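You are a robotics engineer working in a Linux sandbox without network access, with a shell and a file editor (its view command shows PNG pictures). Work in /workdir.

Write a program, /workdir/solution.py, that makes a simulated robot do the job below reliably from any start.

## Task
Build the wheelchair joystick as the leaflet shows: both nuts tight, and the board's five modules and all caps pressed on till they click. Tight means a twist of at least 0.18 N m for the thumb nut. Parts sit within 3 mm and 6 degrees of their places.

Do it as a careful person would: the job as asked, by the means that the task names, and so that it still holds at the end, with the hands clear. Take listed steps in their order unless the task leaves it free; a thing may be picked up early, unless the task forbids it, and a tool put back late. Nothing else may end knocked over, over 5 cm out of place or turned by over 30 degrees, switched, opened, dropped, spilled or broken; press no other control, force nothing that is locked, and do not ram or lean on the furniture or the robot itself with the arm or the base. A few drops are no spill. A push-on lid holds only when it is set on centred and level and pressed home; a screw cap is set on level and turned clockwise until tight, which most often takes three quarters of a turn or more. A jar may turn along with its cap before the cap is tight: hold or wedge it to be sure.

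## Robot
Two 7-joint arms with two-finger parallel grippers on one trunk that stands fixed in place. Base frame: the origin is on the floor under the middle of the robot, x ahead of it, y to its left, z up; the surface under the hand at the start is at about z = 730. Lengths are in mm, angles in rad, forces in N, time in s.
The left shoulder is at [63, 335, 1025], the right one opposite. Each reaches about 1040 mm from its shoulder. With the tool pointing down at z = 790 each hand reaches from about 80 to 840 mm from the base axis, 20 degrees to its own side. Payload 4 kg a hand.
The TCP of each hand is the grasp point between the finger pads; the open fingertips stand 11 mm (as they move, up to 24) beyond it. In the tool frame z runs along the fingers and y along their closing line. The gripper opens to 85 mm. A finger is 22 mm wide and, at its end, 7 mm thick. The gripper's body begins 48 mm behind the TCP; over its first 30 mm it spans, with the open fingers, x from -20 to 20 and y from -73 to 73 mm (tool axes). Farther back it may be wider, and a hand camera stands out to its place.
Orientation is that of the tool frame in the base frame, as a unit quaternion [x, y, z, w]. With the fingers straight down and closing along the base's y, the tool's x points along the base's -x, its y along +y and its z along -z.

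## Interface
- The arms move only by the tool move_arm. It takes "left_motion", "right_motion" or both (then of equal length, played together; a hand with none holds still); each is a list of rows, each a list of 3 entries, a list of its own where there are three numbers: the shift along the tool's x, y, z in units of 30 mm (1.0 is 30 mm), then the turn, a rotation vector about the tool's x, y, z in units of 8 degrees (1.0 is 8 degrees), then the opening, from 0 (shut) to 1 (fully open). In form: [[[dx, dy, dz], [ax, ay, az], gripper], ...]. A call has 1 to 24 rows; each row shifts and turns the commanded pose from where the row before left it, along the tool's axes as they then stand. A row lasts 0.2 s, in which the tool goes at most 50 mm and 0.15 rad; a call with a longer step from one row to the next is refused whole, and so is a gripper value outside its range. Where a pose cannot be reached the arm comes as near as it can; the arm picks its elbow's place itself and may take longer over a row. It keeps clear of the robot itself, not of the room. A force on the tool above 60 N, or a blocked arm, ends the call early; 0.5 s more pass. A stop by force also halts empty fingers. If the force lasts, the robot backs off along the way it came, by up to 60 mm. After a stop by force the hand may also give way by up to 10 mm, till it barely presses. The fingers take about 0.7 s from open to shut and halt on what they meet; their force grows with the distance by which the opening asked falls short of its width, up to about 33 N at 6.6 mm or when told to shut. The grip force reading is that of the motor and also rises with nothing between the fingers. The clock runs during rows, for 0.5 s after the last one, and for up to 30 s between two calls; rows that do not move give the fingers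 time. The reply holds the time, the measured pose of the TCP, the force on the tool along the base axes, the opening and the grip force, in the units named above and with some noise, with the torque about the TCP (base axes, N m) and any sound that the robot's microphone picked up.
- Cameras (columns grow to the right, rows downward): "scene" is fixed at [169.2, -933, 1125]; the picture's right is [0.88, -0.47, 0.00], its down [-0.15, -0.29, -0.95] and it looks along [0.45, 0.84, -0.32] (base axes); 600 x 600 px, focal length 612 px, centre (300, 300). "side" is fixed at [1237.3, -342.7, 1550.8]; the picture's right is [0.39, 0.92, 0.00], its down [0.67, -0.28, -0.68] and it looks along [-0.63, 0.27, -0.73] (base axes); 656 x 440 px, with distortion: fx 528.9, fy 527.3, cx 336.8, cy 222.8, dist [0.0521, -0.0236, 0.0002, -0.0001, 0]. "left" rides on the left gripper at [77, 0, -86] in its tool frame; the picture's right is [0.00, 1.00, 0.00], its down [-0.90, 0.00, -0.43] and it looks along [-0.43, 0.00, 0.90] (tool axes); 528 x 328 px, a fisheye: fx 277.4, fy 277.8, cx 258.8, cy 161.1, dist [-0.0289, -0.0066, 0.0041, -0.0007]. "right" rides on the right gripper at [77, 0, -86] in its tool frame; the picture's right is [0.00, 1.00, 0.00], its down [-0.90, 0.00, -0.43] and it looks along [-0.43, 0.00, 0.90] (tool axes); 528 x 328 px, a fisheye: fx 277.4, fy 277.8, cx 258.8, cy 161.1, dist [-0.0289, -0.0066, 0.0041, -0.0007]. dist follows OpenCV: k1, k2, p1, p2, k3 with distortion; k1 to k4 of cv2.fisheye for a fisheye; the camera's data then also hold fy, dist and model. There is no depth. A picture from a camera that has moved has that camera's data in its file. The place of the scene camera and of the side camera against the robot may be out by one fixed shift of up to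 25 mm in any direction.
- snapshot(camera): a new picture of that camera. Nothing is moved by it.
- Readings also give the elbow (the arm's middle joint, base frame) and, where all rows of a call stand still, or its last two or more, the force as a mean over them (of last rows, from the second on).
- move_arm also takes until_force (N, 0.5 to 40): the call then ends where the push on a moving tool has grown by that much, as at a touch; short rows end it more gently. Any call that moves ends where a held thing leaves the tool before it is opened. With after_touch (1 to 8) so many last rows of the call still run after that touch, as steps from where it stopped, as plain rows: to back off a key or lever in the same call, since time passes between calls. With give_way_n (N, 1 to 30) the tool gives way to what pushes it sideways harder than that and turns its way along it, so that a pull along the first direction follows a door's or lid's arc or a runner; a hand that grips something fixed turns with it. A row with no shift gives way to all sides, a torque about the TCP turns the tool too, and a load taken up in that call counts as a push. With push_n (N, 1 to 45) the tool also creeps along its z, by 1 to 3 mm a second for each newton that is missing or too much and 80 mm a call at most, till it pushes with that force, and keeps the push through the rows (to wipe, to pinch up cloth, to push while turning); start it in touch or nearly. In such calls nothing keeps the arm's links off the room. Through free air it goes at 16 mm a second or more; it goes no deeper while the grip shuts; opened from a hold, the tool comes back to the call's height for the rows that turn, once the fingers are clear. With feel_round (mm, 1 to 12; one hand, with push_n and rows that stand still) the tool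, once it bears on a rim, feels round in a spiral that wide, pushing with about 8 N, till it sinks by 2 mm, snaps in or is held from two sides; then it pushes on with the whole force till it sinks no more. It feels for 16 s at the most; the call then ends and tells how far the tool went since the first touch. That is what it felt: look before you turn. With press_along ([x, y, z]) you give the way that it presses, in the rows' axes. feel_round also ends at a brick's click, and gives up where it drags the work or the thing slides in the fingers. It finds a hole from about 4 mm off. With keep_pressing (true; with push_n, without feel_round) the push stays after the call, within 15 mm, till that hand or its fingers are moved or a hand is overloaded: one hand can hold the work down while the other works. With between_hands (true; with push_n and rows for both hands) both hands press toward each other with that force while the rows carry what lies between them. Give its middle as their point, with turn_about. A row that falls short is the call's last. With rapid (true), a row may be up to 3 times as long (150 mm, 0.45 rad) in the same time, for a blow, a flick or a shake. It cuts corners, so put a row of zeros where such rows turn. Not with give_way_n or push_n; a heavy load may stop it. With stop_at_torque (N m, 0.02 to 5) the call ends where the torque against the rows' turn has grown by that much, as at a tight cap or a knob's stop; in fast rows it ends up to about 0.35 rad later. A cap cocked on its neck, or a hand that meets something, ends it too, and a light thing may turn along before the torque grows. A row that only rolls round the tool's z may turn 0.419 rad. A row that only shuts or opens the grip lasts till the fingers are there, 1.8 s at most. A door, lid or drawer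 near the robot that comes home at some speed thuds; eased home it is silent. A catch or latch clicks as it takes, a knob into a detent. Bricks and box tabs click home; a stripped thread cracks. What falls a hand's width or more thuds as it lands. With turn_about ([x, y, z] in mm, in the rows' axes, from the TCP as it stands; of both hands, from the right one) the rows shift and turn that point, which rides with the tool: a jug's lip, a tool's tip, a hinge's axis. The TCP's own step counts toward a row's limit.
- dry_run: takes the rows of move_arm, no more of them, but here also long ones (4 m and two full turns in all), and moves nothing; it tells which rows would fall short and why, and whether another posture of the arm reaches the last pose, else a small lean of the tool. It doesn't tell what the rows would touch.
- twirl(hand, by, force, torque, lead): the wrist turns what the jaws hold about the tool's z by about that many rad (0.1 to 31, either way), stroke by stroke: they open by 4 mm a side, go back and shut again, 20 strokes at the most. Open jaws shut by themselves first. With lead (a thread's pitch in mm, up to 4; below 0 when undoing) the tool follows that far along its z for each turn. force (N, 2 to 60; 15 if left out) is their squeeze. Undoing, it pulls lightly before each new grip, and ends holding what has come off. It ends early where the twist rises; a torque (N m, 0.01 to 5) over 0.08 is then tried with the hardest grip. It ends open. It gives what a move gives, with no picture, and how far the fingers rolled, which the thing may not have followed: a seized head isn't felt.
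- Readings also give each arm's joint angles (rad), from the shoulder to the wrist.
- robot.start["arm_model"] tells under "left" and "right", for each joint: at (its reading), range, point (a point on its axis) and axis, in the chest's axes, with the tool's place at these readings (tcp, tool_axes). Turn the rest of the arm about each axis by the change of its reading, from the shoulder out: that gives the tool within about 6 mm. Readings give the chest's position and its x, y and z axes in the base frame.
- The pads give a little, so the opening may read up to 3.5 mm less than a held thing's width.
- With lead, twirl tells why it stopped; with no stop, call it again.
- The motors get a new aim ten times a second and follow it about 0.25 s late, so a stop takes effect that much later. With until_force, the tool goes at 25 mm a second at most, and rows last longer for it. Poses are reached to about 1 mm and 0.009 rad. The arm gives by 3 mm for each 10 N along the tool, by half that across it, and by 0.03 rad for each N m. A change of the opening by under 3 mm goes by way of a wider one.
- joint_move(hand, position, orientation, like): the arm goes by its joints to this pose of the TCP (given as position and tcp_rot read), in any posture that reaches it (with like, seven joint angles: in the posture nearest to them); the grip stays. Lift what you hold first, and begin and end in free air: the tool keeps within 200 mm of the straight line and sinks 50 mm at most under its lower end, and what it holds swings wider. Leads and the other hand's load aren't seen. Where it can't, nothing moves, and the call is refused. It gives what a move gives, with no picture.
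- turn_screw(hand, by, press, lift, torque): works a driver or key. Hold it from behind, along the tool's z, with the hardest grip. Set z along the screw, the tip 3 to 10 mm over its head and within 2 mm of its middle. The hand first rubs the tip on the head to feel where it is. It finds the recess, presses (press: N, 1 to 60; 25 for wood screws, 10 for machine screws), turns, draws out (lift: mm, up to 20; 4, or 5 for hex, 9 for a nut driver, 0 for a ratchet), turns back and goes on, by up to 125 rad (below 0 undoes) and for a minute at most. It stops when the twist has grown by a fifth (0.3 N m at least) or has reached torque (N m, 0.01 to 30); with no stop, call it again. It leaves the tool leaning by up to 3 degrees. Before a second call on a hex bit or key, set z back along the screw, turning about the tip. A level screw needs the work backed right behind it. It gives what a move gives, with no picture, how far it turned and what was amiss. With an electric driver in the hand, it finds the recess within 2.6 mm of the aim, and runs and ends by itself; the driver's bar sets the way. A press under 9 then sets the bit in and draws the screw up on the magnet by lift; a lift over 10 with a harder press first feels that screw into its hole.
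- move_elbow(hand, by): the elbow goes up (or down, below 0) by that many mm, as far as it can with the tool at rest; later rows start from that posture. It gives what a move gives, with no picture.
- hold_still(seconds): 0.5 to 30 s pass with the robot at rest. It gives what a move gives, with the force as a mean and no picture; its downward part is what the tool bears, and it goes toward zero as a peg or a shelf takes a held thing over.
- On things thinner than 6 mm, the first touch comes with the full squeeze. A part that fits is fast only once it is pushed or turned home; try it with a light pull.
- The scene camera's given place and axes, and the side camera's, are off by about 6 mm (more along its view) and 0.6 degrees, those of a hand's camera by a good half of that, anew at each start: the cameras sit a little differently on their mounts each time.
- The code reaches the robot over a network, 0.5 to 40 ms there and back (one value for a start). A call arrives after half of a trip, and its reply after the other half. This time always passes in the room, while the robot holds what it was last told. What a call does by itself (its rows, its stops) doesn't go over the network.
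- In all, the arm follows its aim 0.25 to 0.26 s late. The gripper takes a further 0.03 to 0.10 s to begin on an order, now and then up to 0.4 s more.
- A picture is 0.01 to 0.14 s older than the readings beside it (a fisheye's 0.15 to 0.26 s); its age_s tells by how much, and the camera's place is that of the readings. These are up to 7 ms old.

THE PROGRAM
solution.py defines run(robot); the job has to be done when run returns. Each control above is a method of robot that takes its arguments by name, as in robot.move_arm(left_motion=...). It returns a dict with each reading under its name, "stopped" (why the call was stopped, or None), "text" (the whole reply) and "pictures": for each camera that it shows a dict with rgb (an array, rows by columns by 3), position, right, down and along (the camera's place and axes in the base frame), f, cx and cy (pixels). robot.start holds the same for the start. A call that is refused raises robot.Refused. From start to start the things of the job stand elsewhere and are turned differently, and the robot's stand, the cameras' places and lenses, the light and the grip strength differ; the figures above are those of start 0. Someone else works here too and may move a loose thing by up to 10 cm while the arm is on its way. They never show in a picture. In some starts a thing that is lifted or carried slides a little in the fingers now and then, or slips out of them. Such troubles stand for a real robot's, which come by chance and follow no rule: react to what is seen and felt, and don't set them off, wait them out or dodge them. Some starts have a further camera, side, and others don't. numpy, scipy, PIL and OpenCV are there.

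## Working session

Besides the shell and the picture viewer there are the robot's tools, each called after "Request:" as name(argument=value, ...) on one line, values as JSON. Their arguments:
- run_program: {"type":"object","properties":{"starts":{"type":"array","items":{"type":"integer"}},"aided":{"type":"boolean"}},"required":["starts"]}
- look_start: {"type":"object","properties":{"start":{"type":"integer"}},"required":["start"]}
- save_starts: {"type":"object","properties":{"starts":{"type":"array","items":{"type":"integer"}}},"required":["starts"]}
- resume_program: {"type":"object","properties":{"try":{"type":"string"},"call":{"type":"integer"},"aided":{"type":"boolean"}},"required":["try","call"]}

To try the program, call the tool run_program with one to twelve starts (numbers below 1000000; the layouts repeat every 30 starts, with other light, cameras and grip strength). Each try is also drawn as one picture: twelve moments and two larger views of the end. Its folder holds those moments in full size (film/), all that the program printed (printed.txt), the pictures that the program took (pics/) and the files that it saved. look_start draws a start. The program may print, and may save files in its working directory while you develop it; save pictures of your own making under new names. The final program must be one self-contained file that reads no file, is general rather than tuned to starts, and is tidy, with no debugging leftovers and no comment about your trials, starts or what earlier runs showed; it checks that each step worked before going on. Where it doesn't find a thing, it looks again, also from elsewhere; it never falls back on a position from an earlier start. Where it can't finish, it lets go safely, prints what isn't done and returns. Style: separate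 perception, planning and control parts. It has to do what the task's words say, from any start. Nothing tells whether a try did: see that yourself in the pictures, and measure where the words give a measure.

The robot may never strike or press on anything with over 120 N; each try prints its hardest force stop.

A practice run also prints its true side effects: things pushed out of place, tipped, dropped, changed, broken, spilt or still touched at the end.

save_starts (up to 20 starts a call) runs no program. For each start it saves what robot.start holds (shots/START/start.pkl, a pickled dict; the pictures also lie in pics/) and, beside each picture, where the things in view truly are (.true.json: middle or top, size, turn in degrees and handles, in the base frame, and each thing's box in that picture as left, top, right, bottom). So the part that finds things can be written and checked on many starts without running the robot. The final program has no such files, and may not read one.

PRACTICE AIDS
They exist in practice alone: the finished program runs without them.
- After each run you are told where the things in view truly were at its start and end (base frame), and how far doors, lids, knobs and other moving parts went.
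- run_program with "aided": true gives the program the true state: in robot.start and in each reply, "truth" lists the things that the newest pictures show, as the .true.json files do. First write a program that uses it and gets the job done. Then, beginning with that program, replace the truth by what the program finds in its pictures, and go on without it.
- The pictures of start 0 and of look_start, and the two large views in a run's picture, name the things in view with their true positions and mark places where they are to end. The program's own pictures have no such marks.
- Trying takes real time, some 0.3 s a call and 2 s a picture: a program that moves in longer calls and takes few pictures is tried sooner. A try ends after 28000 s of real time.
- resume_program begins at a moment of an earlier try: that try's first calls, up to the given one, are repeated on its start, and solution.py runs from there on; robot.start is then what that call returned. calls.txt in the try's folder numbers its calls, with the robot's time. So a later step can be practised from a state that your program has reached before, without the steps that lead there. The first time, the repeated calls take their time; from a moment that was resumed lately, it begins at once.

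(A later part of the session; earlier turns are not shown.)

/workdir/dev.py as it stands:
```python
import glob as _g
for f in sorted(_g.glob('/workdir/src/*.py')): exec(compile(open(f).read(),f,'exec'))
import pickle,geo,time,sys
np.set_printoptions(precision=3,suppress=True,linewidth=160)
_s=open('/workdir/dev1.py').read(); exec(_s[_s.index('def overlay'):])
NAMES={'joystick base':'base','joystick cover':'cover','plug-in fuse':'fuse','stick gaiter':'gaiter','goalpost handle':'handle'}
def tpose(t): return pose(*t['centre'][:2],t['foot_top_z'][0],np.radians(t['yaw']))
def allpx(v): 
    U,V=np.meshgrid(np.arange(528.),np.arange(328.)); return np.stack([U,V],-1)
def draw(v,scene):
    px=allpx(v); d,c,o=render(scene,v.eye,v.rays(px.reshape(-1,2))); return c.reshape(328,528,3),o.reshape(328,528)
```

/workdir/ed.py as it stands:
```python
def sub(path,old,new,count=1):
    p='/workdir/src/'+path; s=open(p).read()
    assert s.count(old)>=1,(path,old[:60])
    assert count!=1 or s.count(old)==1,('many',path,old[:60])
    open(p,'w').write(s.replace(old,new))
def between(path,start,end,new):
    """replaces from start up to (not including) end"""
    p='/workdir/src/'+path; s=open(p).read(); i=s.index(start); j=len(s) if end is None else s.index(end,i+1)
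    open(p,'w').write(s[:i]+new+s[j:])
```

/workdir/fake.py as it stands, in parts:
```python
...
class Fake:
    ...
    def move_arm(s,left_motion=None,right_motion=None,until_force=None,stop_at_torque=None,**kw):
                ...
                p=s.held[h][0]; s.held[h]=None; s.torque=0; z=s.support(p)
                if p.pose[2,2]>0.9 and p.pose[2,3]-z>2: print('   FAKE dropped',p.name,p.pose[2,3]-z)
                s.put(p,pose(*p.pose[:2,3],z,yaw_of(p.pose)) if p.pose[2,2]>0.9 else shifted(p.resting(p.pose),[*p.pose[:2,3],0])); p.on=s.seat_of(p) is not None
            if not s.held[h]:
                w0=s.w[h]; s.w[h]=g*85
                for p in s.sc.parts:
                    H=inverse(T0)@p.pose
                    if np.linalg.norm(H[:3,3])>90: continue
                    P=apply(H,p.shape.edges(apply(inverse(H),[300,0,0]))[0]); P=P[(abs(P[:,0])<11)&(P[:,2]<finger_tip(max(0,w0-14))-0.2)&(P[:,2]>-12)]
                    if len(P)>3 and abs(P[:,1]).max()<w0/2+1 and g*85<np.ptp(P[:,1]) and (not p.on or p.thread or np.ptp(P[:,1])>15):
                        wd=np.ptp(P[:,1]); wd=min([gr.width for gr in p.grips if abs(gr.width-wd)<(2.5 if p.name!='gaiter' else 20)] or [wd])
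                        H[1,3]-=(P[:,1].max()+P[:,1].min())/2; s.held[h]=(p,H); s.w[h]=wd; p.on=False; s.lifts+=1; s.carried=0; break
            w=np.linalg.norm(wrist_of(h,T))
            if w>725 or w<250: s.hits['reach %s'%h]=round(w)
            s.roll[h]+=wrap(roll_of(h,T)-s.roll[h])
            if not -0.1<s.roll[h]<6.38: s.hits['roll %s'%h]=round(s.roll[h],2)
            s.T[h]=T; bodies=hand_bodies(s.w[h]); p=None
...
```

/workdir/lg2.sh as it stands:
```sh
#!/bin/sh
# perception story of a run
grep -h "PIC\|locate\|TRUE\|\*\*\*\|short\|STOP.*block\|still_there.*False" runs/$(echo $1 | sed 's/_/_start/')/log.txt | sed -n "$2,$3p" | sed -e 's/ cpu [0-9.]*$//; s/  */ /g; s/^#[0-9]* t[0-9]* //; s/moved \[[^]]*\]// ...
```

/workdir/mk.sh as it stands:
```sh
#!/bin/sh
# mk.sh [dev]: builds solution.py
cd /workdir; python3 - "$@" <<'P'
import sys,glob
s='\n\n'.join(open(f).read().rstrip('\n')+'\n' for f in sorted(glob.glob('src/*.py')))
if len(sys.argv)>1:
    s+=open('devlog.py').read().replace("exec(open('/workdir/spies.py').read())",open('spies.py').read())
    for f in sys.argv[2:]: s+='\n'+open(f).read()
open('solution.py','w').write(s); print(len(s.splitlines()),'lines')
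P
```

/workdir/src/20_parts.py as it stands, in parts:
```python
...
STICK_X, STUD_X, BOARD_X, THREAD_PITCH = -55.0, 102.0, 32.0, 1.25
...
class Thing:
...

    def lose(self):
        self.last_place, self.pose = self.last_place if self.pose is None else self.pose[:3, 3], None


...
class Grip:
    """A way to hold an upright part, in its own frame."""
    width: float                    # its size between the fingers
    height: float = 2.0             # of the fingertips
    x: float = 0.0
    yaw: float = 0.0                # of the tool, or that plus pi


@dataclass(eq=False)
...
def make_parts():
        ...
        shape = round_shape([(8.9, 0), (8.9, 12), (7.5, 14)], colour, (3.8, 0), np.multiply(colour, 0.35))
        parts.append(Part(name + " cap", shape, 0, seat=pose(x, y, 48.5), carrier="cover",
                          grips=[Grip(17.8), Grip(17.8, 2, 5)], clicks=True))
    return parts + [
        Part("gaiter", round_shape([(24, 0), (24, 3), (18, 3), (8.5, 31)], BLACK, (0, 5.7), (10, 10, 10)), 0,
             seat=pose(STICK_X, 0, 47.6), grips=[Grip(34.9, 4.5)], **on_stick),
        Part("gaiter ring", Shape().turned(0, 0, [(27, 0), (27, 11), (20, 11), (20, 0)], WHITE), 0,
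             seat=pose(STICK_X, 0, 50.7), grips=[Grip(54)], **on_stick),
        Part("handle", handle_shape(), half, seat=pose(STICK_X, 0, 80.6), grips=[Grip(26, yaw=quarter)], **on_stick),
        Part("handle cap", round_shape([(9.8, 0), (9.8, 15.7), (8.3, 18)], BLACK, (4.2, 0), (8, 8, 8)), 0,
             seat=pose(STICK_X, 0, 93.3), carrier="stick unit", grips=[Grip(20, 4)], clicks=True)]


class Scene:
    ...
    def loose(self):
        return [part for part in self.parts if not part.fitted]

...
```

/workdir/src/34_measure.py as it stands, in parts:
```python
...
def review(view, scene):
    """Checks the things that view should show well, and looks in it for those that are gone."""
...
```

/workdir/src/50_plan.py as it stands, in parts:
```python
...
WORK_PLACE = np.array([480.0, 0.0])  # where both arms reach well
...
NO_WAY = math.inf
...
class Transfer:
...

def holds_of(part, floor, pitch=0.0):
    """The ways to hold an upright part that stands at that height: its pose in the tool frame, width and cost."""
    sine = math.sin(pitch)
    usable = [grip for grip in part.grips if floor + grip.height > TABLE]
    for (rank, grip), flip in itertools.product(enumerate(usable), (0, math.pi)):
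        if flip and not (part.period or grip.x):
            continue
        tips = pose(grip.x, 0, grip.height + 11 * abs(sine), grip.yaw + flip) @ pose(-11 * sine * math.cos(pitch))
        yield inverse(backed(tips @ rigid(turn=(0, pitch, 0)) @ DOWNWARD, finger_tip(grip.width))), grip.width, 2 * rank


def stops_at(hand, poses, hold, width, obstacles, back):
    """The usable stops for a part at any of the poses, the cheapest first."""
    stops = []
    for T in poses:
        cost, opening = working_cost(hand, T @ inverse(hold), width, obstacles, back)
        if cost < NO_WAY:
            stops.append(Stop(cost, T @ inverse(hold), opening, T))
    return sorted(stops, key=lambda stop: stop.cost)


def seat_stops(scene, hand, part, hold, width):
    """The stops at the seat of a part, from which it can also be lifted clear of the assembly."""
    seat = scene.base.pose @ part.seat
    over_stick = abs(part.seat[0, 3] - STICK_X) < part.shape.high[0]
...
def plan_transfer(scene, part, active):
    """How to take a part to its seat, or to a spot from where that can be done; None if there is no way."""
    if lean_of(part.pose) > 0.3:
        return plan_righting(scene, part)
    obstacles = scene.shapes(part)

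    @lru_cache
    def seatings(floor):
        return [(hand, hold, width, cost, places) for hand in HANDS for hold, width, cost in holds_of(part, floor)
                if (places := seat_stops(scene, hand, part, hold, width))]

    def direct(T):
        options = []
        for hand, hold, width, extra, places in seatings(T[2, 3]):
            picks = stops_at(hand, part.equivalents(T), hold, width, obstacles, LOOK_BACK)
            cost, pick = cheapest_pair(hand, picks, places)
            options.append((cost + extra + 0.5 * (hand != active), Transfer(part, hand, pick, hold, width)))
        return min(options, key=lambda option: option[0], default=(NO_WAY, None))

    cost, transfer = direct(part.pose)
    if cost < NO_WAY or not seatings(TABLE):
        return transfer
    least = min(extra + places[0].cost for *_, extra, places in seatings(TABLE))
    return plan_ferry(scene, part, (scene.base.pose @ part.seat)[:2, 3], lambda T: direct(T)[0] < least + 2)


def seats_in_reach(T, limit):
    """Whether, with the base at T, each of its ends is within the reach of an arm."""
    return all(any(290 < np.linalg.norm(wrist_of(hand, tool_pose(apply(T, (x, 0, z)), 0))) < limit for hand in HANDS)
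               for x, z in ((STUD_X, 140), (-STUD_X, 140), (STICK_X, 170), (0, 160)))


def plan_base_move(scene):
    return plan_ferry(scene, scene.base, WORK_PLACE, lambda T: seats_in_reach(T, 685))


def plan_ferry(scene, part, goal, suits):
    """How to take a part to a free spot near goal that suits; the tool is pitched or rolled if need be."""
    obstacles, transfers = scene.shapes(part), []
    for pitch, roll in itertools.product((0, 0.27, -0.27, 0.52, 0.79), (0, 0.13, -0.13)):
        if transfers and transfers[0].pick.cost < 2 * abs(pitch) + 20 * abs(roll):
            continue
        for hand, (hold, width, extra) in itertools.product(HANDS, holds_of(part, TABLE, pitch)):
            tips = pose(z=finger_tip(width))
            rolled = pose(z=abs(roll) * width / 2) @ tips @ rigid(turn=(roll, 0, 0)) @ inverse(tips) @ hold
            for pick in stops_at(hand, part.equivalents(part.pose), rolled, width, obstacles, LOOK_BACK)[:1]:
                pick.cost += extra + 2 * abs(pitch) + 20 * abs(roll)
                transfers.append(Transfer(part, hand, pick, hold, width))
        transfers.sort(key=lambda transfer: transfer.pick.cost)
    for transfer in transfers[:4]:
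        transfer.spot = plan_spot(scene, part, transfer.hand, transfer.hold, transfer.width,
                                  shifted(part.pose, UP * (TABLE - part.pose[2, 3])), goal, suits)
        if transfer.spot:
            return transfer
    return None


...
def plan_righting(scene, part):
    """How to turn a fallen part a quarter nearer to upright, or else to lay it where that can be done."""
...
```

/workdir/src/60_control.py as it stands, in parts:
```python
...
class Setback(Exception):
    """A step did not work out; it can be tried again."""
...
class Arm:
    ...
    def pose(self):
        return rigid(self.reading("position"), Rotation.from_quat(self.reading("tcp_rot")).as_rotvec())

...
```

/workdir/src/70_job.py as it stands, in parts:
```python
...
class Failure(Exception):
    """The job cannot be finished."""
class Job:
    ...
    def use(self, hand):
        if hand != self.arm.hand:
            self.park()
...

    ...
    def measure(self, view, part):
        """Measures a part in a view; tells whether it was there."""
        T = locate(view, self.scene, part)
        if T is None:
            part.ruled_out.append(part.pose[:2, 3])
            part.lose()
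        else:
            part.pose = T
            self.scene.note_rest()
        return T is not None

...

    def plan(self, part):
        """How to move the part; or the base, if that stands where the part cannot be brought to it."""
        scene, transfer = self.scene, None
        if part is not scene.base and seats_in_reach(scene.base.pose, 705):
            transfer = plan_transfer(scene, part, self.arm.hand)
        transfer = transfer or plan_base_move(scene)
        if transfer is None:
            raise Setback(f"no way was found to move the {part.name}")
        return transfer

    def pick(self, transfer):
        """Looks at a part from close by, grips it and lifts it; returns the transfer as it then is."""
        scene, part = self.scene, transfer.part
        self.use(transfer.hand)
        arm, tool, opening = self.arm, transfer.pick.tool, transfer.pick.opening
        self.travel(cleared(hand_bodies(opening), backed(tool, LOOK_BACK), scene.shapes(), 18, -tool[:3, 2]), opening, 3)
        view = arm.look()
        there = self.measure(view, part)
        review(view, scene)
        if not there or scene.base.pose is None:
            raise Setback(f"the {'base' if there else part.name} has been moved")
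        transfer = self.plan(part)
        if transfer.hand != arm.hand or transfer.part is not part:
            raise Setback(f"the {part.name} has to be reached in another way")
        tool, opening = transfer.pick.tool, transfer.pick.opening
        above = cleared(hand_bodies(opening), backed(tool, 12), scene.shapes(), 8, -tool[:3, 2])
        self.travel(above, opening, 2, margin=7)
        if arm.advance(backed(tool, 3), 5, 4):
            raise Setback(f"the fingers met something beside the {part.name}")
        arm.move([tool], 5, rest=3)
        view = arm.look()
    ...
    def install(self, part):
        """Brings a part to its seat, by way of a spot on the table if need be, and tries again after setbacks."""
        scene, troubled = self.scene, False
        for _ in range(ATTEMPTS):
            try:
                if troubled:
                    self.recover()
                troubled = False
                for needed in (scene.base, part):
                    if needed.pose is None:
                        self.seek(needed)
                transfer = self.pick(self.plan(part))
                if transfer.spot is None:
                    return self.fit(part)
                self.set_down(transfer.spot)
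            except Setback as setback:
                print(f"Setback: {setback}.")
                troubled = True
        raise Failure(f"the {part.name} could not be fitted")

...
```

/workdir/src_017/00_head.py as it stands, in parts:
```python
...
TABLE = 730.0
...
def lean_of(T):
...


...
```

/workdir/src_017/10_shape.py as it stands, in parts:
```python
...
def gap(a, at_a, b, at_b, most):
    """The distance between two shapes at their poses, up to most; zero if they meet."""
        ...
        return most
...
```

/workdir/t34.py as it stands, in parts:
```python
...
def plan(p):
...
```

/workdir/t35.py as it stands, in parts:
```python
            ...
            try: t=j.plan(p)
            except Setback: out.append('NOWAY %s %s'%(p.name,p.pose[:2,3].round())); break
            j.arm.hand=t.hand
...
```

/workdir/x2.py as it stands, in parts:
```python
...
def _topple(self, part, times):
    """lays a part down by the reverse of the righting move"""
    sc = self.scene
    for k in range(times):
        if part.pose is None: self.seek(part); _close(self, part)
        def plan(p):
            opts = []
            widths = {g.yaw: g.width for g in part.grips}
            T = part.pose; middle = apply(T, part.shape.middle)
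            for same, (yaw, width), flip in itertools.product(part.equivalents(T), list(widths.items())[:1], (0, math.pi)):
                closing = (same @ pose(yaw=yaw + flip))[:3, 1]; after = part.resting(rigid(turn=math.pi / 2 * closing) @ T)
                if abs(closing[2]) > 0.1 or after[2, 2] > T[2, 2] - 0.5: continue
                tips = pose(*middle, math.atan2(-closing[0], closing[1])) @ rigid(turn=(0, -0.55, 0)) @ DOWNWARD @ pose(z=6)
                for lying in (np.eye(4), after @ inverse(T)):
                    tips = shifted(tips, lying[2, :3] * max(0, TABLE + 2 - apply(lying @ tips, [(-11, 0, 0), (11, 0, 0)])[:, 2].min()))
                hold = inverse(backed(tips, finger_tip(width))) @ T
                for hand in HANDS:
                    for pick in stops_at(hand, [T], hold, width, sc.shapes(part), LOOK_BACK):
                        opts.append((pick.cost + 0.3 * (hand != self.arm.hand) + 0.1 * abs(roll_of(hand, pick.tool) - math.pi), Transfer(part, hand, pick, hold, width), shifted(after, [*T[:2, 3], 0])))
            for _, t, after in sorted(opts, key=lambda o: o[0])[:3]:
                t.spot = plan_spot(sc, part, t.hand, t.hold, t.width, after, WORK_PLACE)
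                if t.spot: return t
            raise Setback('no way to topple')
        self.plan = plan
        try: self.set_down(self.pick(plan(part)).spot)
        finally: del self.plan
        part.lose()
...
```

```bash
cd /workdir && cat > e1.py <<'E'
from ed import *
sub('20_parts.py','''    yaw: float = 0.0                # of the tool, or that plus pi
''','''    yaw: float = 0.0                # of the tool, or that plus pi
    y: float = 0.0                  # a grip off to the side will do for carrying only
''')
sub('20_parts.py','''seat=pose(STICK_X, 0, 80.6), grips=[Grip(26, yaw=quarter)], **on_stick),''','''seat=pose(STICK_X, 0, 80.6),
             grips=[Grip(26, yaw=quarter), Grip(9, 18, y=38)], **on_stick),''')
sub('50_plan.py','''def holds_of(part, floor, pitch=0.0):''','''def holds_of(part, floor, pitch=0.0, to_seat=True):''')
sub('50_plan.py','''if floor + grip.height > TABLE]''','''if floor + grip.height > TABLE and not (grip.y and to_seat)]''')
sub('50_plan.py','''        tips = pose(grip.x, 0, grip.height + 11 * abs(sine), grip.yaw + flip) @ pose(-11 * sine * math.cos(pitch))
''','''        tips = pose(grip.x, grip.y, grip.height + 11 * abs(sine), grip.yaw + flip) @ pose(-11 * sine * math.cos(pitch))
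''')
sub('50_plan.py','holds_of(part, TABLE, pitch)):','holds_of(part, TABLE, pitch, False)):')
sub('50_plan.py','''    """How to take a part to its seat, or to a spot from where that can be done; None if there is no way."""
    if lean_of(part.pose) > 0.3:
        return plan_righting(scene, part)
''','''    """How to take a part to its seat, or else what to move first so that this can be done; None if nothing helps."""
    if not seats_in_reach(scene.base.pose, 705):
        return plan_base_move(scene)
    if lean_of(part.pose) > 0.3:
        return plan_righting(scene, part) or plan_clearing(scene, part)
''')
sub('50_plan.py','''    if cost < NO_WAY or not seatings(TABLE):
        return transfer
    least = min(extra + places[0].cost for *_, extra, places in seatings(TABLE))
    return plan_ferry(scene, part, (scene.base.pose @ part.seat)[:2, 3], lambda T: direct(T)[0] < least + 2)
''','''    if cost < NO_WAY:
        return transfer
    if not seatings(TABLE):
        return plan_base_move(scene)
    least = min(extra + places[0].cost for *_, extra, places in seatings(TABLE))
    ferry = plan_ferry(scene, part, (scene.base.pose @ part.seat)[:2, 3], lambda T: direct(T)[0] < least + 2)
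    return ferry or plan_clearing(scene, part)
''')
sub('50_plan.py','''    return plan_ferry(scene, scene.base, WORK_PLACE, lambda T: seats_in_reach(T, 685))
''','''    here = scene.base.pose[:2, 3]
    return plan_ferry(scene, scene.base, WORK_PLACE, lambda T: seats_in_reach(T, 685) and math.dist(T[:2, 3], here) > 15)


def plan_clearing(scene, part):
    """How to take a neighbour out of the way that leaves the hand no room at a part."""
    def apart(other, T):
        return gap(other.shape, T, part.shape, part.pose, 70)

    others = [other for other in scene.loose() if other is not part and other.pose is not None]
    for other in sorted(others, key=lambda other: apart(other, other.pose)):
        if apart(other, other.pose) < 60 and lean_of(other.pose) < 0.3:
            if transfer := plan_ferry(scene, other, other.pose[:2, 3], lambda T: apart(other, T) >= 70):
                return transfer
    return None
''')
between('70_job.py','    def plan(self','        arm, tool, opening = self.arm','''    def plan(self, part):
        transfer = plan_transfer(self.scene, part, self.arm.hand)
        if transfer is None:
            raise Failure(f"no way was found to reach the {part.name}")
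        return transfer

    def pick(self, wanted):
        """Looks closely at the wanted part, or at what has to be moved first, and lifts it; returns the transfer."""
        transfer = self.plan(wanted)
        scene, part = self.scene, transfer.part
        self.use(transfer.hand)
''')
sub('70_job.py','''        if not there or scene.base.pose is None:
            raise Setback(f"the {'base' if there else part.name} has been moved")
        transfer = self.plan(part)
''','''        for needed in (part, wanted, scene.base):
            if needed.pose is None:
                raise Setback(f"the {needed.name} has been moved")
        transfer = self.plan(wanted)
''')
sub('70_job.py','''        there = self.measure(view, part)
        review(view, scene)
''','''        self.measure(view, part)
        review(view, scene)
''')
sub('70_job.py','transfer = self.pick(self.plan(part))','transfer = self.pick(part)')
E
python3 e1.py; sed -i 's/except Setback: out/except Failure: out/' t35.py; export OMP_NUM_THREADS=1 OPENBLAS_NUM_THREADS=1; sed -i 's/self.pick(plan(part))/self.pick(part)/; s/self.pick(self.plan(part))/self.pick(part)/' x2.py; (python3 t35.py 3 18 & python3 t34.py; wait)
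```

```text
['base', 'handle', 'handle cap'] [654.223 -45.724] -1.608096297836204 [ 859.255 -375.717]
plan handle right cost 3.0 [ 859. -376.  730.] 0.09 (array([ 730., -180.,  730.]), -3.05)
plan handle right cost 3.0 [ 859. -376.  730.] 0.09 (array([ 730., -180.,  730.]), -3.05)
Setback: the fingers did not shut on the handle.
plan handle right cost 3.0 [ 859. -376.  730.] 0.09 (array([ 730., -180.,  730.]), -3.05)
plan handle right cost 3.0 [ 859. -376.  730.] 0.09 (array([ 730., -180.,  730.]), -3.05)
Setback: the fingers did not shut on the handle.
plan handle right cost 3.0 [ 859. -376.  730.] 0.09 (array([ 730., -180.,  730.]), -3.05)
plan handle right cost 3.0 [ 859. -376.  730.] 0.09 (array([ 730., -180.,  730.]), -3.05)
Setback: the fingers did not shut on the handle.
the handle could not be fitted
{'hit handle ': 37} [ 859.255 -375.717  730.   ]
3 61s ['circuit board', 'buzzer', 'radio module', 'display', 'relay', 'cover', 'second thumb nut', 'gaiter ring', 'handle(3.1)']
18 32s ['base', 'cover(3.6)', 'handle']
```

```bash
cd /workdir && cat > e1.py <<'E'
from ed import *
sub('70_job.py','''            raise Failure(f"no way was found to reach the {part.name}")
''','''            part.lose(refuted=True)
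            raise Setback(f"no way was found to reach the {part.name}")
''')
sub('70_job.py','''            part.ruled_out.append(part.pose[:2, 3])
            part.lose()
''','''            part.lose(refuted=True)
''')
sub('20_parts.py','''    def lose(self):
        self.last_place, self.pose = self.last_place if self.pose is None else self.pose[:3, 3], None
''','''    def lose(self, refuted=False):
        if self.pose is not None:
            self.last_place, self.pose = self.pose[:3, 3], None
            self.ruled_out += [self.last_place[:2]] * refuted
''')
E
python3 e1.py; sed -i 's/except Failure: out/except Setback: out/' t35.py; sed -i 's/P=P\[(abs(P\[:,0\])<11)&/P=P[(abs(P[:,0])<11)\&((abs(P[:,1])<w0\/2+8)|(p.name!="handle"))\&/' fake.py; export OMP_NUM_THREADS=1 OPENBLAS_NUM_THREADS=1; python3 t34.py
```

```text
['base', 'handle', 'handle cap'] [654.223 -45.724] -1.608096297836204 [ 859.255 -375.717]
plan handle right cost 3.0 [ 859. -376.  730.] 0.09 (array([ 730., -180.,  730.]), -3.05)
plan handle right cost 3.0 [ 859. -376.  730.] 0.09 (array([ 730., -180.,  730.]), -3.05)
plan handle right cost 1.7 [ 730. -180.  730.] -3.05 None
plan handle right cost 1.6 [ 730. -180.  730.] -3.05 None
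{} [656.093   9.289 810.6  ]
```

```bash
cd /workdir
./mk.sh dev && python3 -c "import ast;ast.parse(open('solution.py').read())"
```

```text
2056 lines
```

Request:
run_program(starts=[63,60,77,78,82,62,67,81])

```text
start 63: the program ran to its end; ended at 1528 s after 714 calls; force stops 0; side effects: none; picture: runs/018_start63/film.png
truly, at the start (base frame, mm): joystick base middle [654.0, -46.0, 760.0], turned -92.0 degrees; stick unit middle [522.0, 3.0, 777.0], turned 4.0 degrees; centring cone middle [489.0, -67.0, 736.0], turned -153.0 degrees; stick gaiter middle [497.0, -234.0, 745.0], turned 173.0 degrees; gaiter ring middle [762.0, -70.0, 735.0], turned 56.0 degrees; goalpost handle middle [863.0, -379.0, 748.0], turned -172.0 degrees; circuit board middle [635.0, 256.0, 748.0], turned -103.0 degrees; joystick cover middle [824.0, 221.0, 752.0], turned -168.0 degrees; handle cap middle [507.0, -123.0, 739.0], turned -109.0 degrees; plug-in fuse middle [469.0, 154.0, 739.0], turned -142.0 degrees; radio module middle [647.0, 372.0, 740.0], turned 142.0 degrees; buzzer middle [504.0, 255.0, 738.0], turned -99.0 degrees; relay middle [635.0, 125.0, 739.0], turned -54.0 degrees; display middle [554.0, 260.0, 744.0], turned -156.0 degrees; thumb nut middle [649.0, -219.0, 737.0], turned -174.0 degrees; thumb nut middle [784.0, -546.0, 737.0], turned 39.0 degrees
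truly, at the end (base frame, mm): joystick base middle [654.0, -46.0, 760.0], turned -94.0 degrees; stick unit middle [658.0, 9.0, 787.0], turned -4.0 degrees; centring cone middle [658.0, 9.0, 768.0], turned -143.0 degrees; stick gaiter middle [659.0, 9.0, 793.0], turned 90.0 degrees; gaiter ring middle [659.0, 10.0, 786.0], turned -12.0 degrees; goalpost handle middle [659.0, 10.0, 829.0], turned -94.0 degrees; circuit board middle [652.0, -78.0, 752.0], turned -94.0 degrees; joystick cover middle [655.0, -47.0, 762.0], turned -94.0 degrees; handle cap middle [658.0, 9.0, 832.0], turned -97.0 degrees; plug-in fuse middle [650.0, -114.0, 761.0], turned -94.0 degrees; radio module middle [648.0, -130.0, 762.0], turned 86.0 degrees; buzzer middle [651.0, -93.0, 759.0], turned -148.0 degrees; relay middle [653.0, -68.0, 761.0], turned -94.0 degrees; display middle [654.0, -43.0, 765.0], turned -94.0 degrees; thumb nut middle [661.0, 56.0, 785.0], turned 130.0 degrees; thumb nut middle [647.0, -148.0, 785.0], turned 162.0 degrees
Fitted the stick unit.
Fitted the centring cone.
Fitted the circuit board.
Fitted the buzzer.
Fitted the fuse.
Fitted the radio module.
Fitted the display.
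Fitted the relay.
Setback: the cover has been moved.
Fitted the cover.
Fitted the first thumb nut.
Fitted the second thumb nut.
Fitted the blue cap.
Setback: the red cap shifted in the fingers.
Fitted the red cap.
Fitted the green cap.
Fitted the yellow cap.
Setback: the gaiter shifted in the fingers.
Fitted the gaiter.
Fitted the gaiter ring.
Fitted the handle.
Fitted the handle cap.
The joystick is built.
time 1528 calls 714 pics 119 cpu 288

start 60: the program ran to its end; ended at 442 s after 192 calls; force stops 0; side effects: none; picture: runs/018_start60/film.png
truly, at the start (base frame, mm): joystick base middle [645.0, -92.0, 760.0], turned -4.0 degrees; stick unit middle [445.0, -74.0, 777.0], turned 95.0 degrees; centring cone middle [611.0, -250.0, 736.0], turned -3.0 degrees; stick gaiter middle [779.0, -460.0, 745.0], turned 114.0 degrees; gaiter ring middle [563.0, -326.0, 735.0], turned 33.0 degrees; goalpost handle middle [590.0, -530.0, 748.0], turned 86.0 degrees; circuit board middle [597.0, 217.0, 748.0], turned -97.0 degrees; joystick cover middle [725.0, 162.0, 752.0], turned -94.0 degrees; handle cap middle [641.0, -420.0, 739.0], turned -87.0 degrees; plug-in fuse middle [643.0, 317.0, 739.0], turned 146.0 degrees; radio module middle [782.0, 385.0, 740.0], turned -128.0 degrees; buzzer middle [420.0, 280.0, 738.0], turned 16.0 degrees; relay middle [519.0, 70.0, 739.0], turned -83.0 degrees; display middle [604.0, 13.0, 744.0], turned 96.0 degrees; thumb nut middle [503.0, -21.0, 737.0], turned -95.0 degrees; thumb nut middle [429.0, -169.0, 737.0], turned -159.0 degrees
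truly, at the end (base frame, mm): joystick base middle [589.0, -139.0, 760.0], turned 25.0 degrees; stick unit middle [539.0, -163.0, 787.0], turned 115.0 degrees; centring cone middle [540.0, -163.0, 768.0], turned 7.0 degrees; stick gaiter middle [779.0, -460.0, 745.0], turned 114.0 degrees; gaiter ring middle [563.0, -326.0, 735.0], turned 33.0 degrees; goalpost handle middle [590.0, -530.0, 748.0], turned 86.0 degrees; circuit board middle [619.0, -125.0, 752.0], turned 25.0 degrees; joystick cover middle [725.0, 162.0, 752.0], turned -94.0 degrees; handle cap middle [641.0, -420.0, 739.0], turned -87.0 degrees; plug-in fuse middle [643.0, 317.0, 739.0], turned 146.0 degrees; radio module middle [782.0, 385.0, 740.0], turned -128.0 degrees; buzzer middle [633.0, -119.0, 759.0], turned -94.0 degrees; relay middle [519.0, 70.0, 739.0], turned -83.0 degrees; display middle [604.0, 13.0, 744.0], turned 96.0 degrees; thumb nut middle [503.0, -21.0, 737.0], turned -95.0 degrees; thumb nut middle [429.0, -169.0, 737.0], turned -159.0 degrees
Fitted the stick unit.
Fitted the centring cone.
Fitted the circuit board.
Fitted the buzzer.
Stopped: the fuse was not found. Not fitted: fuse, radio module, display, relay, cover, first thumb nut, second thumb nut, blue cap, red cap, green cap, yellow cap, gaiter, gaiter ring, handle, handle cap.
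time 442 calls 192 pics 52 cpu 133

start 77: the program ran to its end; ended at 1405 s after 668 calls; force stops 0; side effects: none; picture: runs/018_start77/film.png
truly, at the start (base frame, mm): joystick base middle [678.0, -178.0, 760.0], turned 9.0 degrees; stick unit middle [517.0, -66.0, 777.0], turned -88.0 degrees; centring cone middle [678.0, 306.0, 736.0], turned -55.0 degrees; stick gaiter middle [487.0, -273.0, 745.0], turned -26.0 degrees; gaiter ring middle [510.0, -466.0, 735.0], turned -33.0 degrees; goalpost handle middle [603.0, -541.0, 748.0], turned -44.0 degrees; circuit board middle [637.0, 153.0, 748.0], turned -98.0 degrees; joystick cover middle [751.0, 150.0, 752.0], turned -97.0 degrees; handle cap middle [773.0, -393.0, 739.0], turned 11.0 degrees; plug-in fuse middle [642.0, -89.0, 739.0], turned -5.0 degrees; radio module middle [627.0, 46.0, 740.0], turned -98.0 degrees; buzzer middle [482.0, 258.0, 738.0], turned -159.0 degrees; relay middle [549.0, 161.0, 739.0], turned -41.0 degrees; display middle [486.0, 136.0, 744.0], turned -116.0 degrees; thumb nut middle [538.0, -376.0, 737.0], turned -177.0 degrees; thumb nut middle [627.0, -356.0, 737.0], turned 16.0 degrees
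truly, at the end (base frame, mm): joystick base middle [609.0, -176.0, 760.0], turned -22.0 degrees; stick unit middle [558.0, -157.0, 787.0], turned -112.0 degrees; centring cone middle [558.0, -157.0, 768.0], turned -108.0 degrees; stick gaiter middle [558.0, -157.0, 793.0], turned 11.0 degrees; gaiter ring middle [559.0, -156.0, 786.0], turned -10.0 degrees; goalpost handle middle [558.0, -157.0, 829.0], turned -22.0 degrees; circuit board middle [638.0, -189.0, 752.0], turned -22.0 degrees; joystick cover middle [610.0, -176.0, 762.0], turned -22.0 degrees; handle cap middle [558.0, -157.0, 832.0], turned 154.0 degrees; plug-in fuse middle [672.0, -202.0, 761.0], turned -21.0 degrees; radio module middle [686.0, -208.0, 762.0], turned -23.0 degrees; buzzer middle [652.0, -194.0, 759.0], turned 148.0 degrees; relay middle [629.0, -185.0, 761.0], turned -23.0 degrees; display middle [605.0, -175.0, 765.0], turned 158.0 degrees; thumb nut middle [703.0, -214.0, 785.0], turned -143.0 degrees; thumb nut middle [514.0, -139.0, 785.0], turned 19.0 degrees
Fitted the stick unit.
Fitted the centring cone.
Setback: the circuit board slipped out of the fingers.
Setback: the fingers did not shut on the circuit board.
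Fitted the circuit board.
Fitted the buzzer.
Fitted the fuse.
Fitted the radio module.
Fitted the display.
Fitted the relay.
Setback: the cover has to be reached in another way.
Setback: the cover has to be reached in another way.
Setback: the cover has to be reached in another way.
Fitted the cover.
Fitted the first thumb nut.
Fitted the second thumb nut.
Fitted the blue cap.
Fitted the red cap.
Fitted the green cap.
Fitted the yellow cap.
Fitted the gaiter.
Fitted the gaiter ring.
Fitted the handle.
Fitted the handle cap.
The joystick is built.
time 1405 calls 668 pics 111 cpu 225

start 78: the program ran to its end; ended at 1424 s after 690 calls; force stops 0; side effects: none; picture: runs/018_start78/film.png
truly, at the start (base frame, mm): joystick base middle [743.0, 30.0, 760.0], turned 57.0 degrees; stick unit middle [474.0, 268.0, 777.0], turned -162.0 degrees; centring cone middle [624.0, -14.0, 736.0], turned -88.0 degrees; stick gaiter middle [497.0, -267.0, 745.0], turned 6.0 degrees; gaiter ring middle [595.0, -346.0, 735.0], turned 172.0 degrees; goalpost handle middle [805.0, -427.0, 748.0], turned -15.0 degrees; circuit board middle [582.0, 189.0, 748.0], turned -111.0 degrees; joystick cover middle [809.0, 305.0, 752.0], turned 70.0 degrees; handle cap middle [550.0, -280.0, 739.0], turned 92.0 degrees; plug-in fuse middle [594.0, 42.0, 739.0], turned -129.0 degrees; radio module middle [462.0, 193.0, 740.0], turned -157.0 degrees; buzzer middle [621.0, 368.0, 738.0], turned -89.0 degrees; relay middle [568.0, 357.0, 739.0], turned -165.0 degrees; display middle [531.0, 457.0, 744.0], turned 109.0 degrees; thumb nut middle [580.0, -174.0, 737.0], turned -43.0 degrees; thumb nut middle [582.0, -60.0, 737.0], turned 95.0 degrees
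truly, at the end (base frame, mm): joystick base middle [670.0, -179.0, 760.0], turned 87.0 degrees; stick unit middle [668.0, -234.0, 787.0], turned 87.0 degrees; centring cone middle [668.0, -233.0, 768.0], turned -108.0 degrees; stick gaiter middle [668.0, -233.0, 793.0], turned 3.0 degrees; gaiter ring middle [669.0, -233.0, 786.0], turned 168.0 degrees; goalpost handle middle [668.0, -233.0, 829.0], turned -94.0 degrees; circuit board middle [671.0, -147.0, 752.0], turned 87.0 degrees; joystick cover middle [671.0, -178.0, 762.0], turned 87.0 degrees; handle cap middle [668.0, -234.0, 832.0], turned 88.0 degrees; plug-in fuse middle [673.0, -111.0, 761.0], turned -94.0 degrees; radio module middle [674.0, -96.0, 762.0], turned 86.0 degrees; buzzer middle [672.0, -132.0, 759.0], turned -48.0 degrees; relay middle [671.0, -157.0, 761.0], turned 86.0 degrees; display middle [669.0, -183.0, 765.0], turned 86.0 degrees; thumb nut middle [664.0, -281.0, 785.0], turned -111.0 degrees; thumb nut middle [676.0, -77.0, 785.0], turned 89.0 degrees
Fitted the stick unit.
Fitted the centring cone.
Fitted the circuit board.
Fitted the buzzer.
Fitted the fuse.
Fitted the radio module.
Fitted the display.
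Fitted the relay.
Setback: the fingers did not shut on the cover.
Setback: the fingers did not shut on the cover.
Fitted the cover.
Fitted the first thumb nut.
Fitted the second thumb nut.
Fitted the blue cap.
Fitted the red cap.
Fitted the green cap.
Fitted the yellow cap.
Fitted the gaiter.
Fitted the gaiter ring.
Fitted the handle.
Fitted the handle cap.
The joystick is built.
time 1424 calls 690 pics 109 cpu 204

start 82: the program ran to its end; ended at 1444 s after 669 calls; force stops 0; side effects: none; picture: runs/018_start82/film.png
truly, at the start (base frame, mm): joystick base middle [634.0, -74.0, 760.0], turned -91.0 degrees; stick unit middle [498.0, -129.0, 777.0], turned 167.0 degrees; centring cone middle [530.0, 2.0, 736.0], turned 56.0 degrees; stick gaiter middle [449.0, -416.0, 745.0], turned -156.0 degrees; gaiter ring middle [572.0, -264.0, 735.0], turned 13.0 degrees; goalpost handle middle [517.0, -474.0, 748.0], turned -178.0 degrees; circuit board middle [510.0, 240.0, 748.0], turned -103.0 degrees; joystick cover middle [772.0, 139.0, 752.0], turned -88.0 degrees; handle cap middle [662.0, -329.0, 739.0], turned -60.0 degrees; plug-in fuse middle [513.0, -35.0, 739.0], turned 85.0 degrees; radio module middle [702.0, 72.0, 740.0], turned 128.0 degrees; buzzer middle [445.0, 379.0, 738.0], turned -133.0 degrees; relay middle [677.0, 204.0, 739.0], turned -72.0 degrees; display middle [739.0, 324.0, 744.0], turned 19.0 degrees; thumb nut middle [524.0, -384.0, 737.0], turned -162.0 degrees; thumb nut middle [810.0, -362.0, 737.0], turned 144.0 degrees
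truly, at the end (base frame, mm): joystick base middle [633.0, -74.0, 760.0], turned -92.0 degrees; stick unit middle [634.0, -19.0, 787.0], turned 178.0 degrees; centring cone middle [634.0, -18.0, 768.0], turned 54.0 degrees; stick gaiter middle [635.0, -18.0, 793.0], turned -83.0 degrees; gaiter ring middle [636.0, -18.0, 786.0], turned 56.0 degrees; goalpost handle middle [633.0, -19.0, 829.0], turned -92.0 degrees; circuit board middle [631.0, -105.0, 752.0], turned -92.0 degrees; joystick cover middle [633.0, -74.0, 762.0], turned -93.0 degrees; handle cap middle [634.0, -19.0, 832.0], turned -32.0 degrees; plug-in fuse middle [630.0, -141.0, 761.0], turned 88.0 degrees; radio module middle [630.0, -157.0, 762.0], turned 88.0 degrees; buzzer middle [631.0, -120.0, 759.0], turned -179.0 degrees; relay middle [632.0, -95.0, 761.0], turned -92.0 degrees; display middle [632.0, -69.0, 765.0], turned -92.0 degrees; thumb nut middle [629.0, -176.0, 785.0], turned -133.0 degrees; thumb nut middle [637.0, 28.0, 785.0], turned -136.0 degrees
Fitted the stick unit.
Fitted the centring cone.
Fitted the circuit board.
Fitted the buzzer.
Fitted the fuse.
Fitted the radio module.
Fitted the display.
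Fitted the relay.
Fitted the cover.
Fitted the first thumb nut.
Fitted the second thumb nut.
Fitted the blue cap.
Fitted the red cap.
Fitted the green cap.
Fitted the yellow cap.
Fitted the gaiter.
Fitted the gaiter ring.
Fitted the handle.
Fitted the handle cap.
The joystick is built.
time 1444 calls 669 pics 107 cpu 249

start 62: the program ran to its end; ended at 1258 s after 584 calls; force stops 0; side effects: none; picture: runs/018_start62/film.png
truly, at the start (base frame, mm): joystick base middle [650.0, -119.0, 760.0], turned -93.0 degrees; stick unit middle [515.0, -28.0, 777.0], turned 135.0 degrees; centring cone middle [728.0, -80.0, 736.0], turned 85.0 degrees; stick gaiter middle [451.0, -185.0, 745.0], turned -57.0 degrees; gaiter ring middle [599.0, -457.0, 735.0], turned -90.0 degrees; goalpost handle middle [438.0, -480.0, 748.0], turned 115.0 degrees; circuit board middle [547.0, 190.0, 748.0], turned -86.0 degrees; joystick cover middle [656.0, 146.0, 752.0], turned -84.0 degrees; handle cap middle [713.0, -368.0, 739.0], turned 87.0 degrees; plug-in fuse middle [402.0, 403.0, 739.0], turned 20.0 degrees; radio module middle [741.0, 100.0, 740.0], turned -80.0 degrees; buzzer middle [586.0, 17.0, 738.0], turned -175.0 degrees; relay middle [512.0, 288.0, 739.0], turned 124.0 degrees; display middle [475.0, 99.0, 744.0], turned 166.0 degrees; thumb nut middle [498.0, -258.0, 737.0], turned 50.0 degrees; thumb nut middle [544.0, -363.0, 737.0], turned 8.0 degrees
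truly, at the end (base frame, mm): joystick base middle [648.0, -120.0, 760.0], turned -95.0 degrees; stick unit middle [653.0, -66.0, 787.0], turned 85.0 degrees; centring cone middle [653.0, -66.0, 768.0], turned 8.0 degrees; stick gaiter middle [451.0, -185.0, 745.0], turned -57.0 degrees; gaiter ring middle [599.0, -457.0, 735.0], turned -90.0 degrees; goalpost handle middle [438.0, -480.0, 748.0], turned 115.0 degrees; circuit board middle [646.0, -151.0, 752.0], turned -95.0 degrees; joystick cover middle [648.0, -120.0, 762.0], turned -96.0 degrees; handle cap middle [713.0, -368.0, 739.0], turned 87.0 degrees; plug-in fuse middle [643.0, -187.0, 761.0], turned -96.0 degrees; radio module middle [641.0, -203.0, 762.0], turned -97.0 degrees; buzzer middle [645.0, -166.0, 759.0], turned 164.0 degrees; relay middle [647.0, -141.0, 761.0], turned 86.0 degrees; display middle [649.0, -115.0, 765.0], turned 85.0 degrees; thumb nut middle [657.0, -18.0, 785.0], turned 53.0 degrees; thumb nut middle [639.0, -221.0, 785.0], turned 25.0 degrees
Fitted the stick unit.
Fitted the centring cone.
Fitted the circuit board.
Fitted the buzzer.
Fitted the fuse.
Fitted the radio module.
Fitted the display.
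Fitted the relay.
Setback: the cover slipped out of the fingers.
Setback: the right arm was stopped on its way.
Fitted the cover.
Fitted the first thumb nut.
Fitted the second thumb nut.
Fitted the blue cap.
Fitted the red cap.
Fitted the green cap.
Setback: the yellow cap has been moved.
Stopped: the yellow cap was not found. Not fitted: yellow cap, gaiter, gaiter ring, handle, handle cap.
time 1258 calls 584 pics 100 cpu 208

start 67: the program ran to its end; ended at 1540 s after 727 calls; force stops 0; side effects: none; picture: runs/018_start67/film.png
truly, at the start (base frame, mm): joystick base middle [618.0, -103.0, 760.0], turned -79.0 degrees; stick unit middle [508.0, 18.0, 777.0], turned -1.0 degrees; centring cone middle [498.0, 88.0, 736.0], turned -177.0 degrees; stick gaiter middle [690.0, -413.0, 745.0], turned -133.0 degrees; gaiter ring middle [688.0, -307.0, 735.0], turned 141.0 degrees; goalpost handle middle [464.0, -465.0, 748.0], turned -86.0 degrees; circuit board middle [564.0, 249.0, 748.0], turned -62.0 degrees; joystick cover middle [690.0, 186.0, 752.0], turned 92.0 degrees; handle cap middle [590.0, -293.0, 739.0], turned -131.0 degrees; plug-in fuse middle [473.0, 363.0, 739.0], turned 13.0 degrees; radio module middle [904.0, 215.0, 740.0], turned -46.0 degrees; buzzer middle [436.0, 250.0, 738.0], turned -155.0 degrees; relay middle [432.0, 88.0, 739.0], turned 100.0 degrees; display middle [692.0, 448.0, 744.0], turned 127.0 degrees; thumb nut middle [732.0, -58.0, 737.0], turned 128.0 degrees; thumb nut middle [735.0, -155.0, 737.0], turned -142.0 degrees
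truly, at the end (base frame, mm): joystick base middle [616.0, -101.0, 760.0], turned -80.0 degrees; stick unit middle [607.0, -48.0, 787.0], turned 10.0 degrees; centring cone middle [607.0, -48.0, 768.0], turned 166.0 degrees; stick gaiter middle [607.0, -47.0, 793.0], turned -93.0 degrees; gaiter ring middle [608.0, -47.0, 786.0], turned 151.0 degrees; goalpost handle middle [608.0, -48.0, 829.0], turned -81.0 degrees; circuit board middle [621.0, -132.0, 752.0], turned -80.0 degrees; joystick cover middle [616.0, -101.0, 762.0], turned -80.0 degrees; handle cap middle [607.0, -48.0, 832.0], turned -55.0 degrees; plug-in fuse middle [628.0, -168.0, 761.0], turned 100.0 degrees; radio module middle [630.0, -183.0, 762.0], turned 98.0 degrees; buzzer middle [624.0, -147.0, 759.0], turned 170.0 degrees; relay middle [620.0, -123.0, 761.0], turned 100.0 degrees; display middle [615.0, -97.0, 765.0], turned -80.0 degrees; thumb nut middle [634.0, -202.0, 785.0], turned 99.0 degrees; thumb nut middle [599.0, -1.0, 785.0], turned -157.0 degrees
Fitted the stick unit.
Setback: the centring cone has been moved.
Fitted the centring cone.
Fitted the circuit board.
Fitted the buzzer.
Fitted the fuse.
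Fitted the radio module.
Fitted the display.
Fitted the relay.
Setback: the cover shifted in the fingers.
Setback: the cover slipped out of the fingers.
Fitted the cover.
Fitted the first thumb nut.
Fitted the second thumb nut.
Setback: the blue cap slipped out of the fingers.
Fitted the blue cap.
Fitted the red cap.
Fitted the green cap.
Fitted the yellow cap.
Fitted the gaiter.
Fitted the gaiter ring.
Setback: the handle slipped out of the fingers.
Fitted the handle.
Setback: the handle cap shifted in the fingers.
Setback: the handle cap has to be reached in another way.
Fitted the handle cap.
The joystick is built.
time 1540 calls 727 pics 124 cpu 307

start 81: the program ran to its end; ended at 1453 s after 688 calls; force stops 0; side effects: none; picture: runs/018_start81/film.png
truly, at the start (base frame, mm): joystick base middle [613.0, 98.0, 760.0], turned -85.0 degrees; stick unit middle [503.0, 316.0, 777.0], turned -26.0 degrees; centring cone middle [511.0, 146.0, 736.0], turned -159.0 degrees; stick gaiter middle [774.0, 65.0, 745.0], turned 36.0 degrees; gaiter ring middle [448.0, 26.0, 735.0], turned 69.0 degrees; goalpost handle middle [560.0, -316.0, 748.0], turned -103.0 degrees; circuit board middle [603.0, 359.0, 748.0], turned -78.0 degrees; joystick cover middle [715.0, 347.0, 752.0], turned -84.0 degrees; handle cap middle [727.0, -265.0, 739.0], turned 110.0 degrees; plug-in fuse middle [683.0, 189.0, 739.0], turned -161.0 degrees; radio module middle [533.0, 464.0, 740.0], turned -37.0 degrees; buzzer middle [459.0, 475.0, 738.0], turned -114.0 degrees; relay middle [813.0, 301.0, 739.0], turned 147.0 degrees; display middle [753.0, 508.0, 744.0], turned -170.0 degrees; thumb nut middle [520.0, -159.0, 737.0], turned -124.0 degrees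; thumb nut middle [437.0, -55.0, 737.0], turned 143.0 degrees
truly, at the end (base frame, mm): joystick base middle [613.0, 105.0, 760.0], turned -88.0 degrees; stick unit middle [611.0, 159.0, 787.0], turned -88.0 degrees; centring cone middle [611.0, 158.0, 768.0], turned -167.0 degrees; stick gaiter middle [611.0, 159.0, 793.0], turned 52.0 degrees; gaiter ring middle [612.0, 159.0, 786.0], turned 54.0 degrees; goalpost handle middle [612.0, 158.0, 829.0], turned -89.0 degrees; circuit board middle [614.0, 73.0, 752.0], turned -88.0 degrees; joystick cover middle [612.0, 106.0, 762.0], turned -89.0 degrees; handle cap middle [611.0, 159.0, 832.0], turned -159.0 degrees; plug-in fuse middle [616.0, 37.0, 761.0], turned 92.0 degrees; radio module middle [616.0, 22.0, 762.0], turned -89.0 degrees; buzzer middle [615.0, 58.0, 759.0], turned -157.0 degrees; relay middle [614.0, 83.0, 761.0], turned 91.0 degrees; display middle [613.0, 109.0, 765.0], turned 92.0 degrees; thumb nut middle [609.0, 207.0, 785.0], turned -115.0 degrees; thumb nut middle [616.0, 3.0, 785.0], turned 152.0 degrees
Setback: the stick unit slipped out of the fingers.
Fitted the stick unit.
Setback: the centring cone is not between the fingers.
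Setback: the centring cone has been moved.
Fitted the centring cone.
Fitted the circuit board.
Fitted the buzzer.
Fitted the fuse.
Fitted the radio module.
Fitted the display.
Fitted the relay.
Fitted the cover.
Fitted the first thumb nut.
Fitted the second thumb nut.
Fitted the blue cap.
Fitted the red cap.
Fitted the green cap.
Fitted the yellow cap.
Fitted the gaiter.
Fitted the gaiter ring.
Setback: the handle slipped out of the fingers.
Fitted the handle.
Fitted the handle cap.
The joystick is built.
time 1453 calls 688 pics 113 cpu 267
```

```bash
cd /workdir; ./lg2.sh 018_60 1 200 | cut -c1-260 | tail -32; grep -h "search\|review \['" runs/018_start60/log.txt | cut -c1-200 | head; echo; echo =====; ./lg2.sh 018_62 1 400 | cut -c1-260 | tail -20; grep -n "yellow\|missing\|review \['" runs/018_start62/log.txt | cut -c1-200 | head -20
```

```text
20 fit.seat.aim.look locate base [589.8 -140.1 730] yaw 24.8 lean 0   | 
21 fit.look locate base [589.6 -140.1 730] yaw 24.5 lean 0   | *** Fitted the centring cone. | 
22 seek.overview.look 
23 seek.overview.look 
24 seek.overview.look 
25 seek.overview.look 
26 seek.overview.look 
27 seek.overview.look 
28 pick.look locate circuit board [596.5 217.4 744] yaw -96.6 lean 0   | 
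29 pick.look 
30 pick.look locate circuit board [490.5 160.1 730] yaw 142.7 lean 0   | 
31 pick.look 
32 fit.seat.aim.look locate base [589.8 -139.1 730] yaw 25 lean 0   | 
33 fit.look locate base [589.6 -138.9 730] yaw 25.1 lean 0   | *** Fitted the circuit board. | 
34 pick.look locate buzzer [419.2 279.8 730] yaw -0 lean 0   | 
35 pick.look 
36 pick.look locate buzzer [589.9 -58.8 730] yaw -0 lean 0   | 
37 pick.look 
38 fit.seat.aim.look locate base [589.8 -138.6 730] yaw 24.9 lean 0   | 
39 fit.look locate base [589.9 -138.8 730] yaw 24.6 lean 0   | *** Fitted the buzzer. | 
40 seek.overview.look 
41 seek.overview.look 
42 seek.overview.look 
43 seek.overview.look 
44 seek.overview.look 
45 seek.overview.look 
46 seek.<genexpr>.look_round.look 
47 seek.<genexpr>.look_round.look 
48 seek.<genexpr>.look_round.look 
49 seek.<genexpr>.look_round.look 
50 seek.<genexpr>.look_round.look 
51 seek.<genexpr>.look_round.look *** Stopped: the fuse was not found. Not fitted: fuse, radio module, display, relay, cover, first thumb nut, second thumb nut, blue cap, red cap, gree | *** time 442 calls 192 pics 52 | 
   > search missing ['circuit board', 'buzzer', 'fuse', 'radio module'] cpu 46.2
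   > search missing ['circuit board', 'fuse', 'radio module'] cpu 14.2
   > search 
   > search 
   > search 
   > search 
   > search 
   > search 
   > search 
   > search 

=====
80 fit.look locate base [648.5 -119.6 730] yaw -95.9 lean 0   | *** Fitted the red cap. | 
81 pick.look locate green cap [512.9 -184.9 730] yaw 0 lean 0   | 
82 pick.look 
83 fit.seat.aim.look locate base [648 -120.1 730] yaw -95.5 lean 0   | 
84 fit.look locate base [648.3 -119.8 730] yaw -95.6 lean 0   | *** Fitted the green cap. | 
85 pick.look locate yellow cap None moved  | *** Setback: the yellow cap has been moved. | 
86 seek.look_round.look 
87 seek.look_round.look 
88 seek.overview.look 
89 seek.overview.look 
90 seek.overview.look 
91 seek.overview.look 
92 seek.overview.look 
93 seek.overview.look 
94 seek.<genexpr>.look_round.look 
95 seek.<genexpr>.look_round.look 
96 seek.<genexpr>.look_round.look 
97 seek.<genexpr>.look_round.look 
98 seek.<genexpr>.look_round.look 
99 seek.<genexpr>.look_round.look *** Stopped: the yellow cap was not found. Not fitted: yellow cap, gaiter, gaiter ring, handle, handle cap. | *** time 1258 calls 584 pics 100 | 
14:   > search missing [] cpu 48.1
735:   > plan_transfer yellow cap left cost 1.4 open 31.8 ferry to [570 -120] cpu 3.2
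740:   > locate yellow cap None moved   cpu 0.2
742:*** Setback: the yellow cap has been moved.
749:        yellow cap None  cpu 0.4
753:        yellow cap None  cpu 0.6
769:        yellow cap None  cpu 1.5
773:        yellow cap None  cpu 0.3
778:        yellow cap None  cpu 0.8
782:        yellow cap None  cpu 0.3
786:        yellow cap None  cpu 0.2
790:        yellow cap None  cpu 0.2
794:        yellow cap None  cpu 0.5
795:*** Stopped: the yellow cap was not found. Not fitted: yellow cap, gaiter, gaiter ring, handle, handle cap.
```

```bash
cd /workdir && export OMP_NUM_THREADS=1 OPENBLAS_NUM_THREADS=1; python3 rv.py 018_60:4,5,41,42,43,46 018_62:1,2,85
```

```text
(no output)
```

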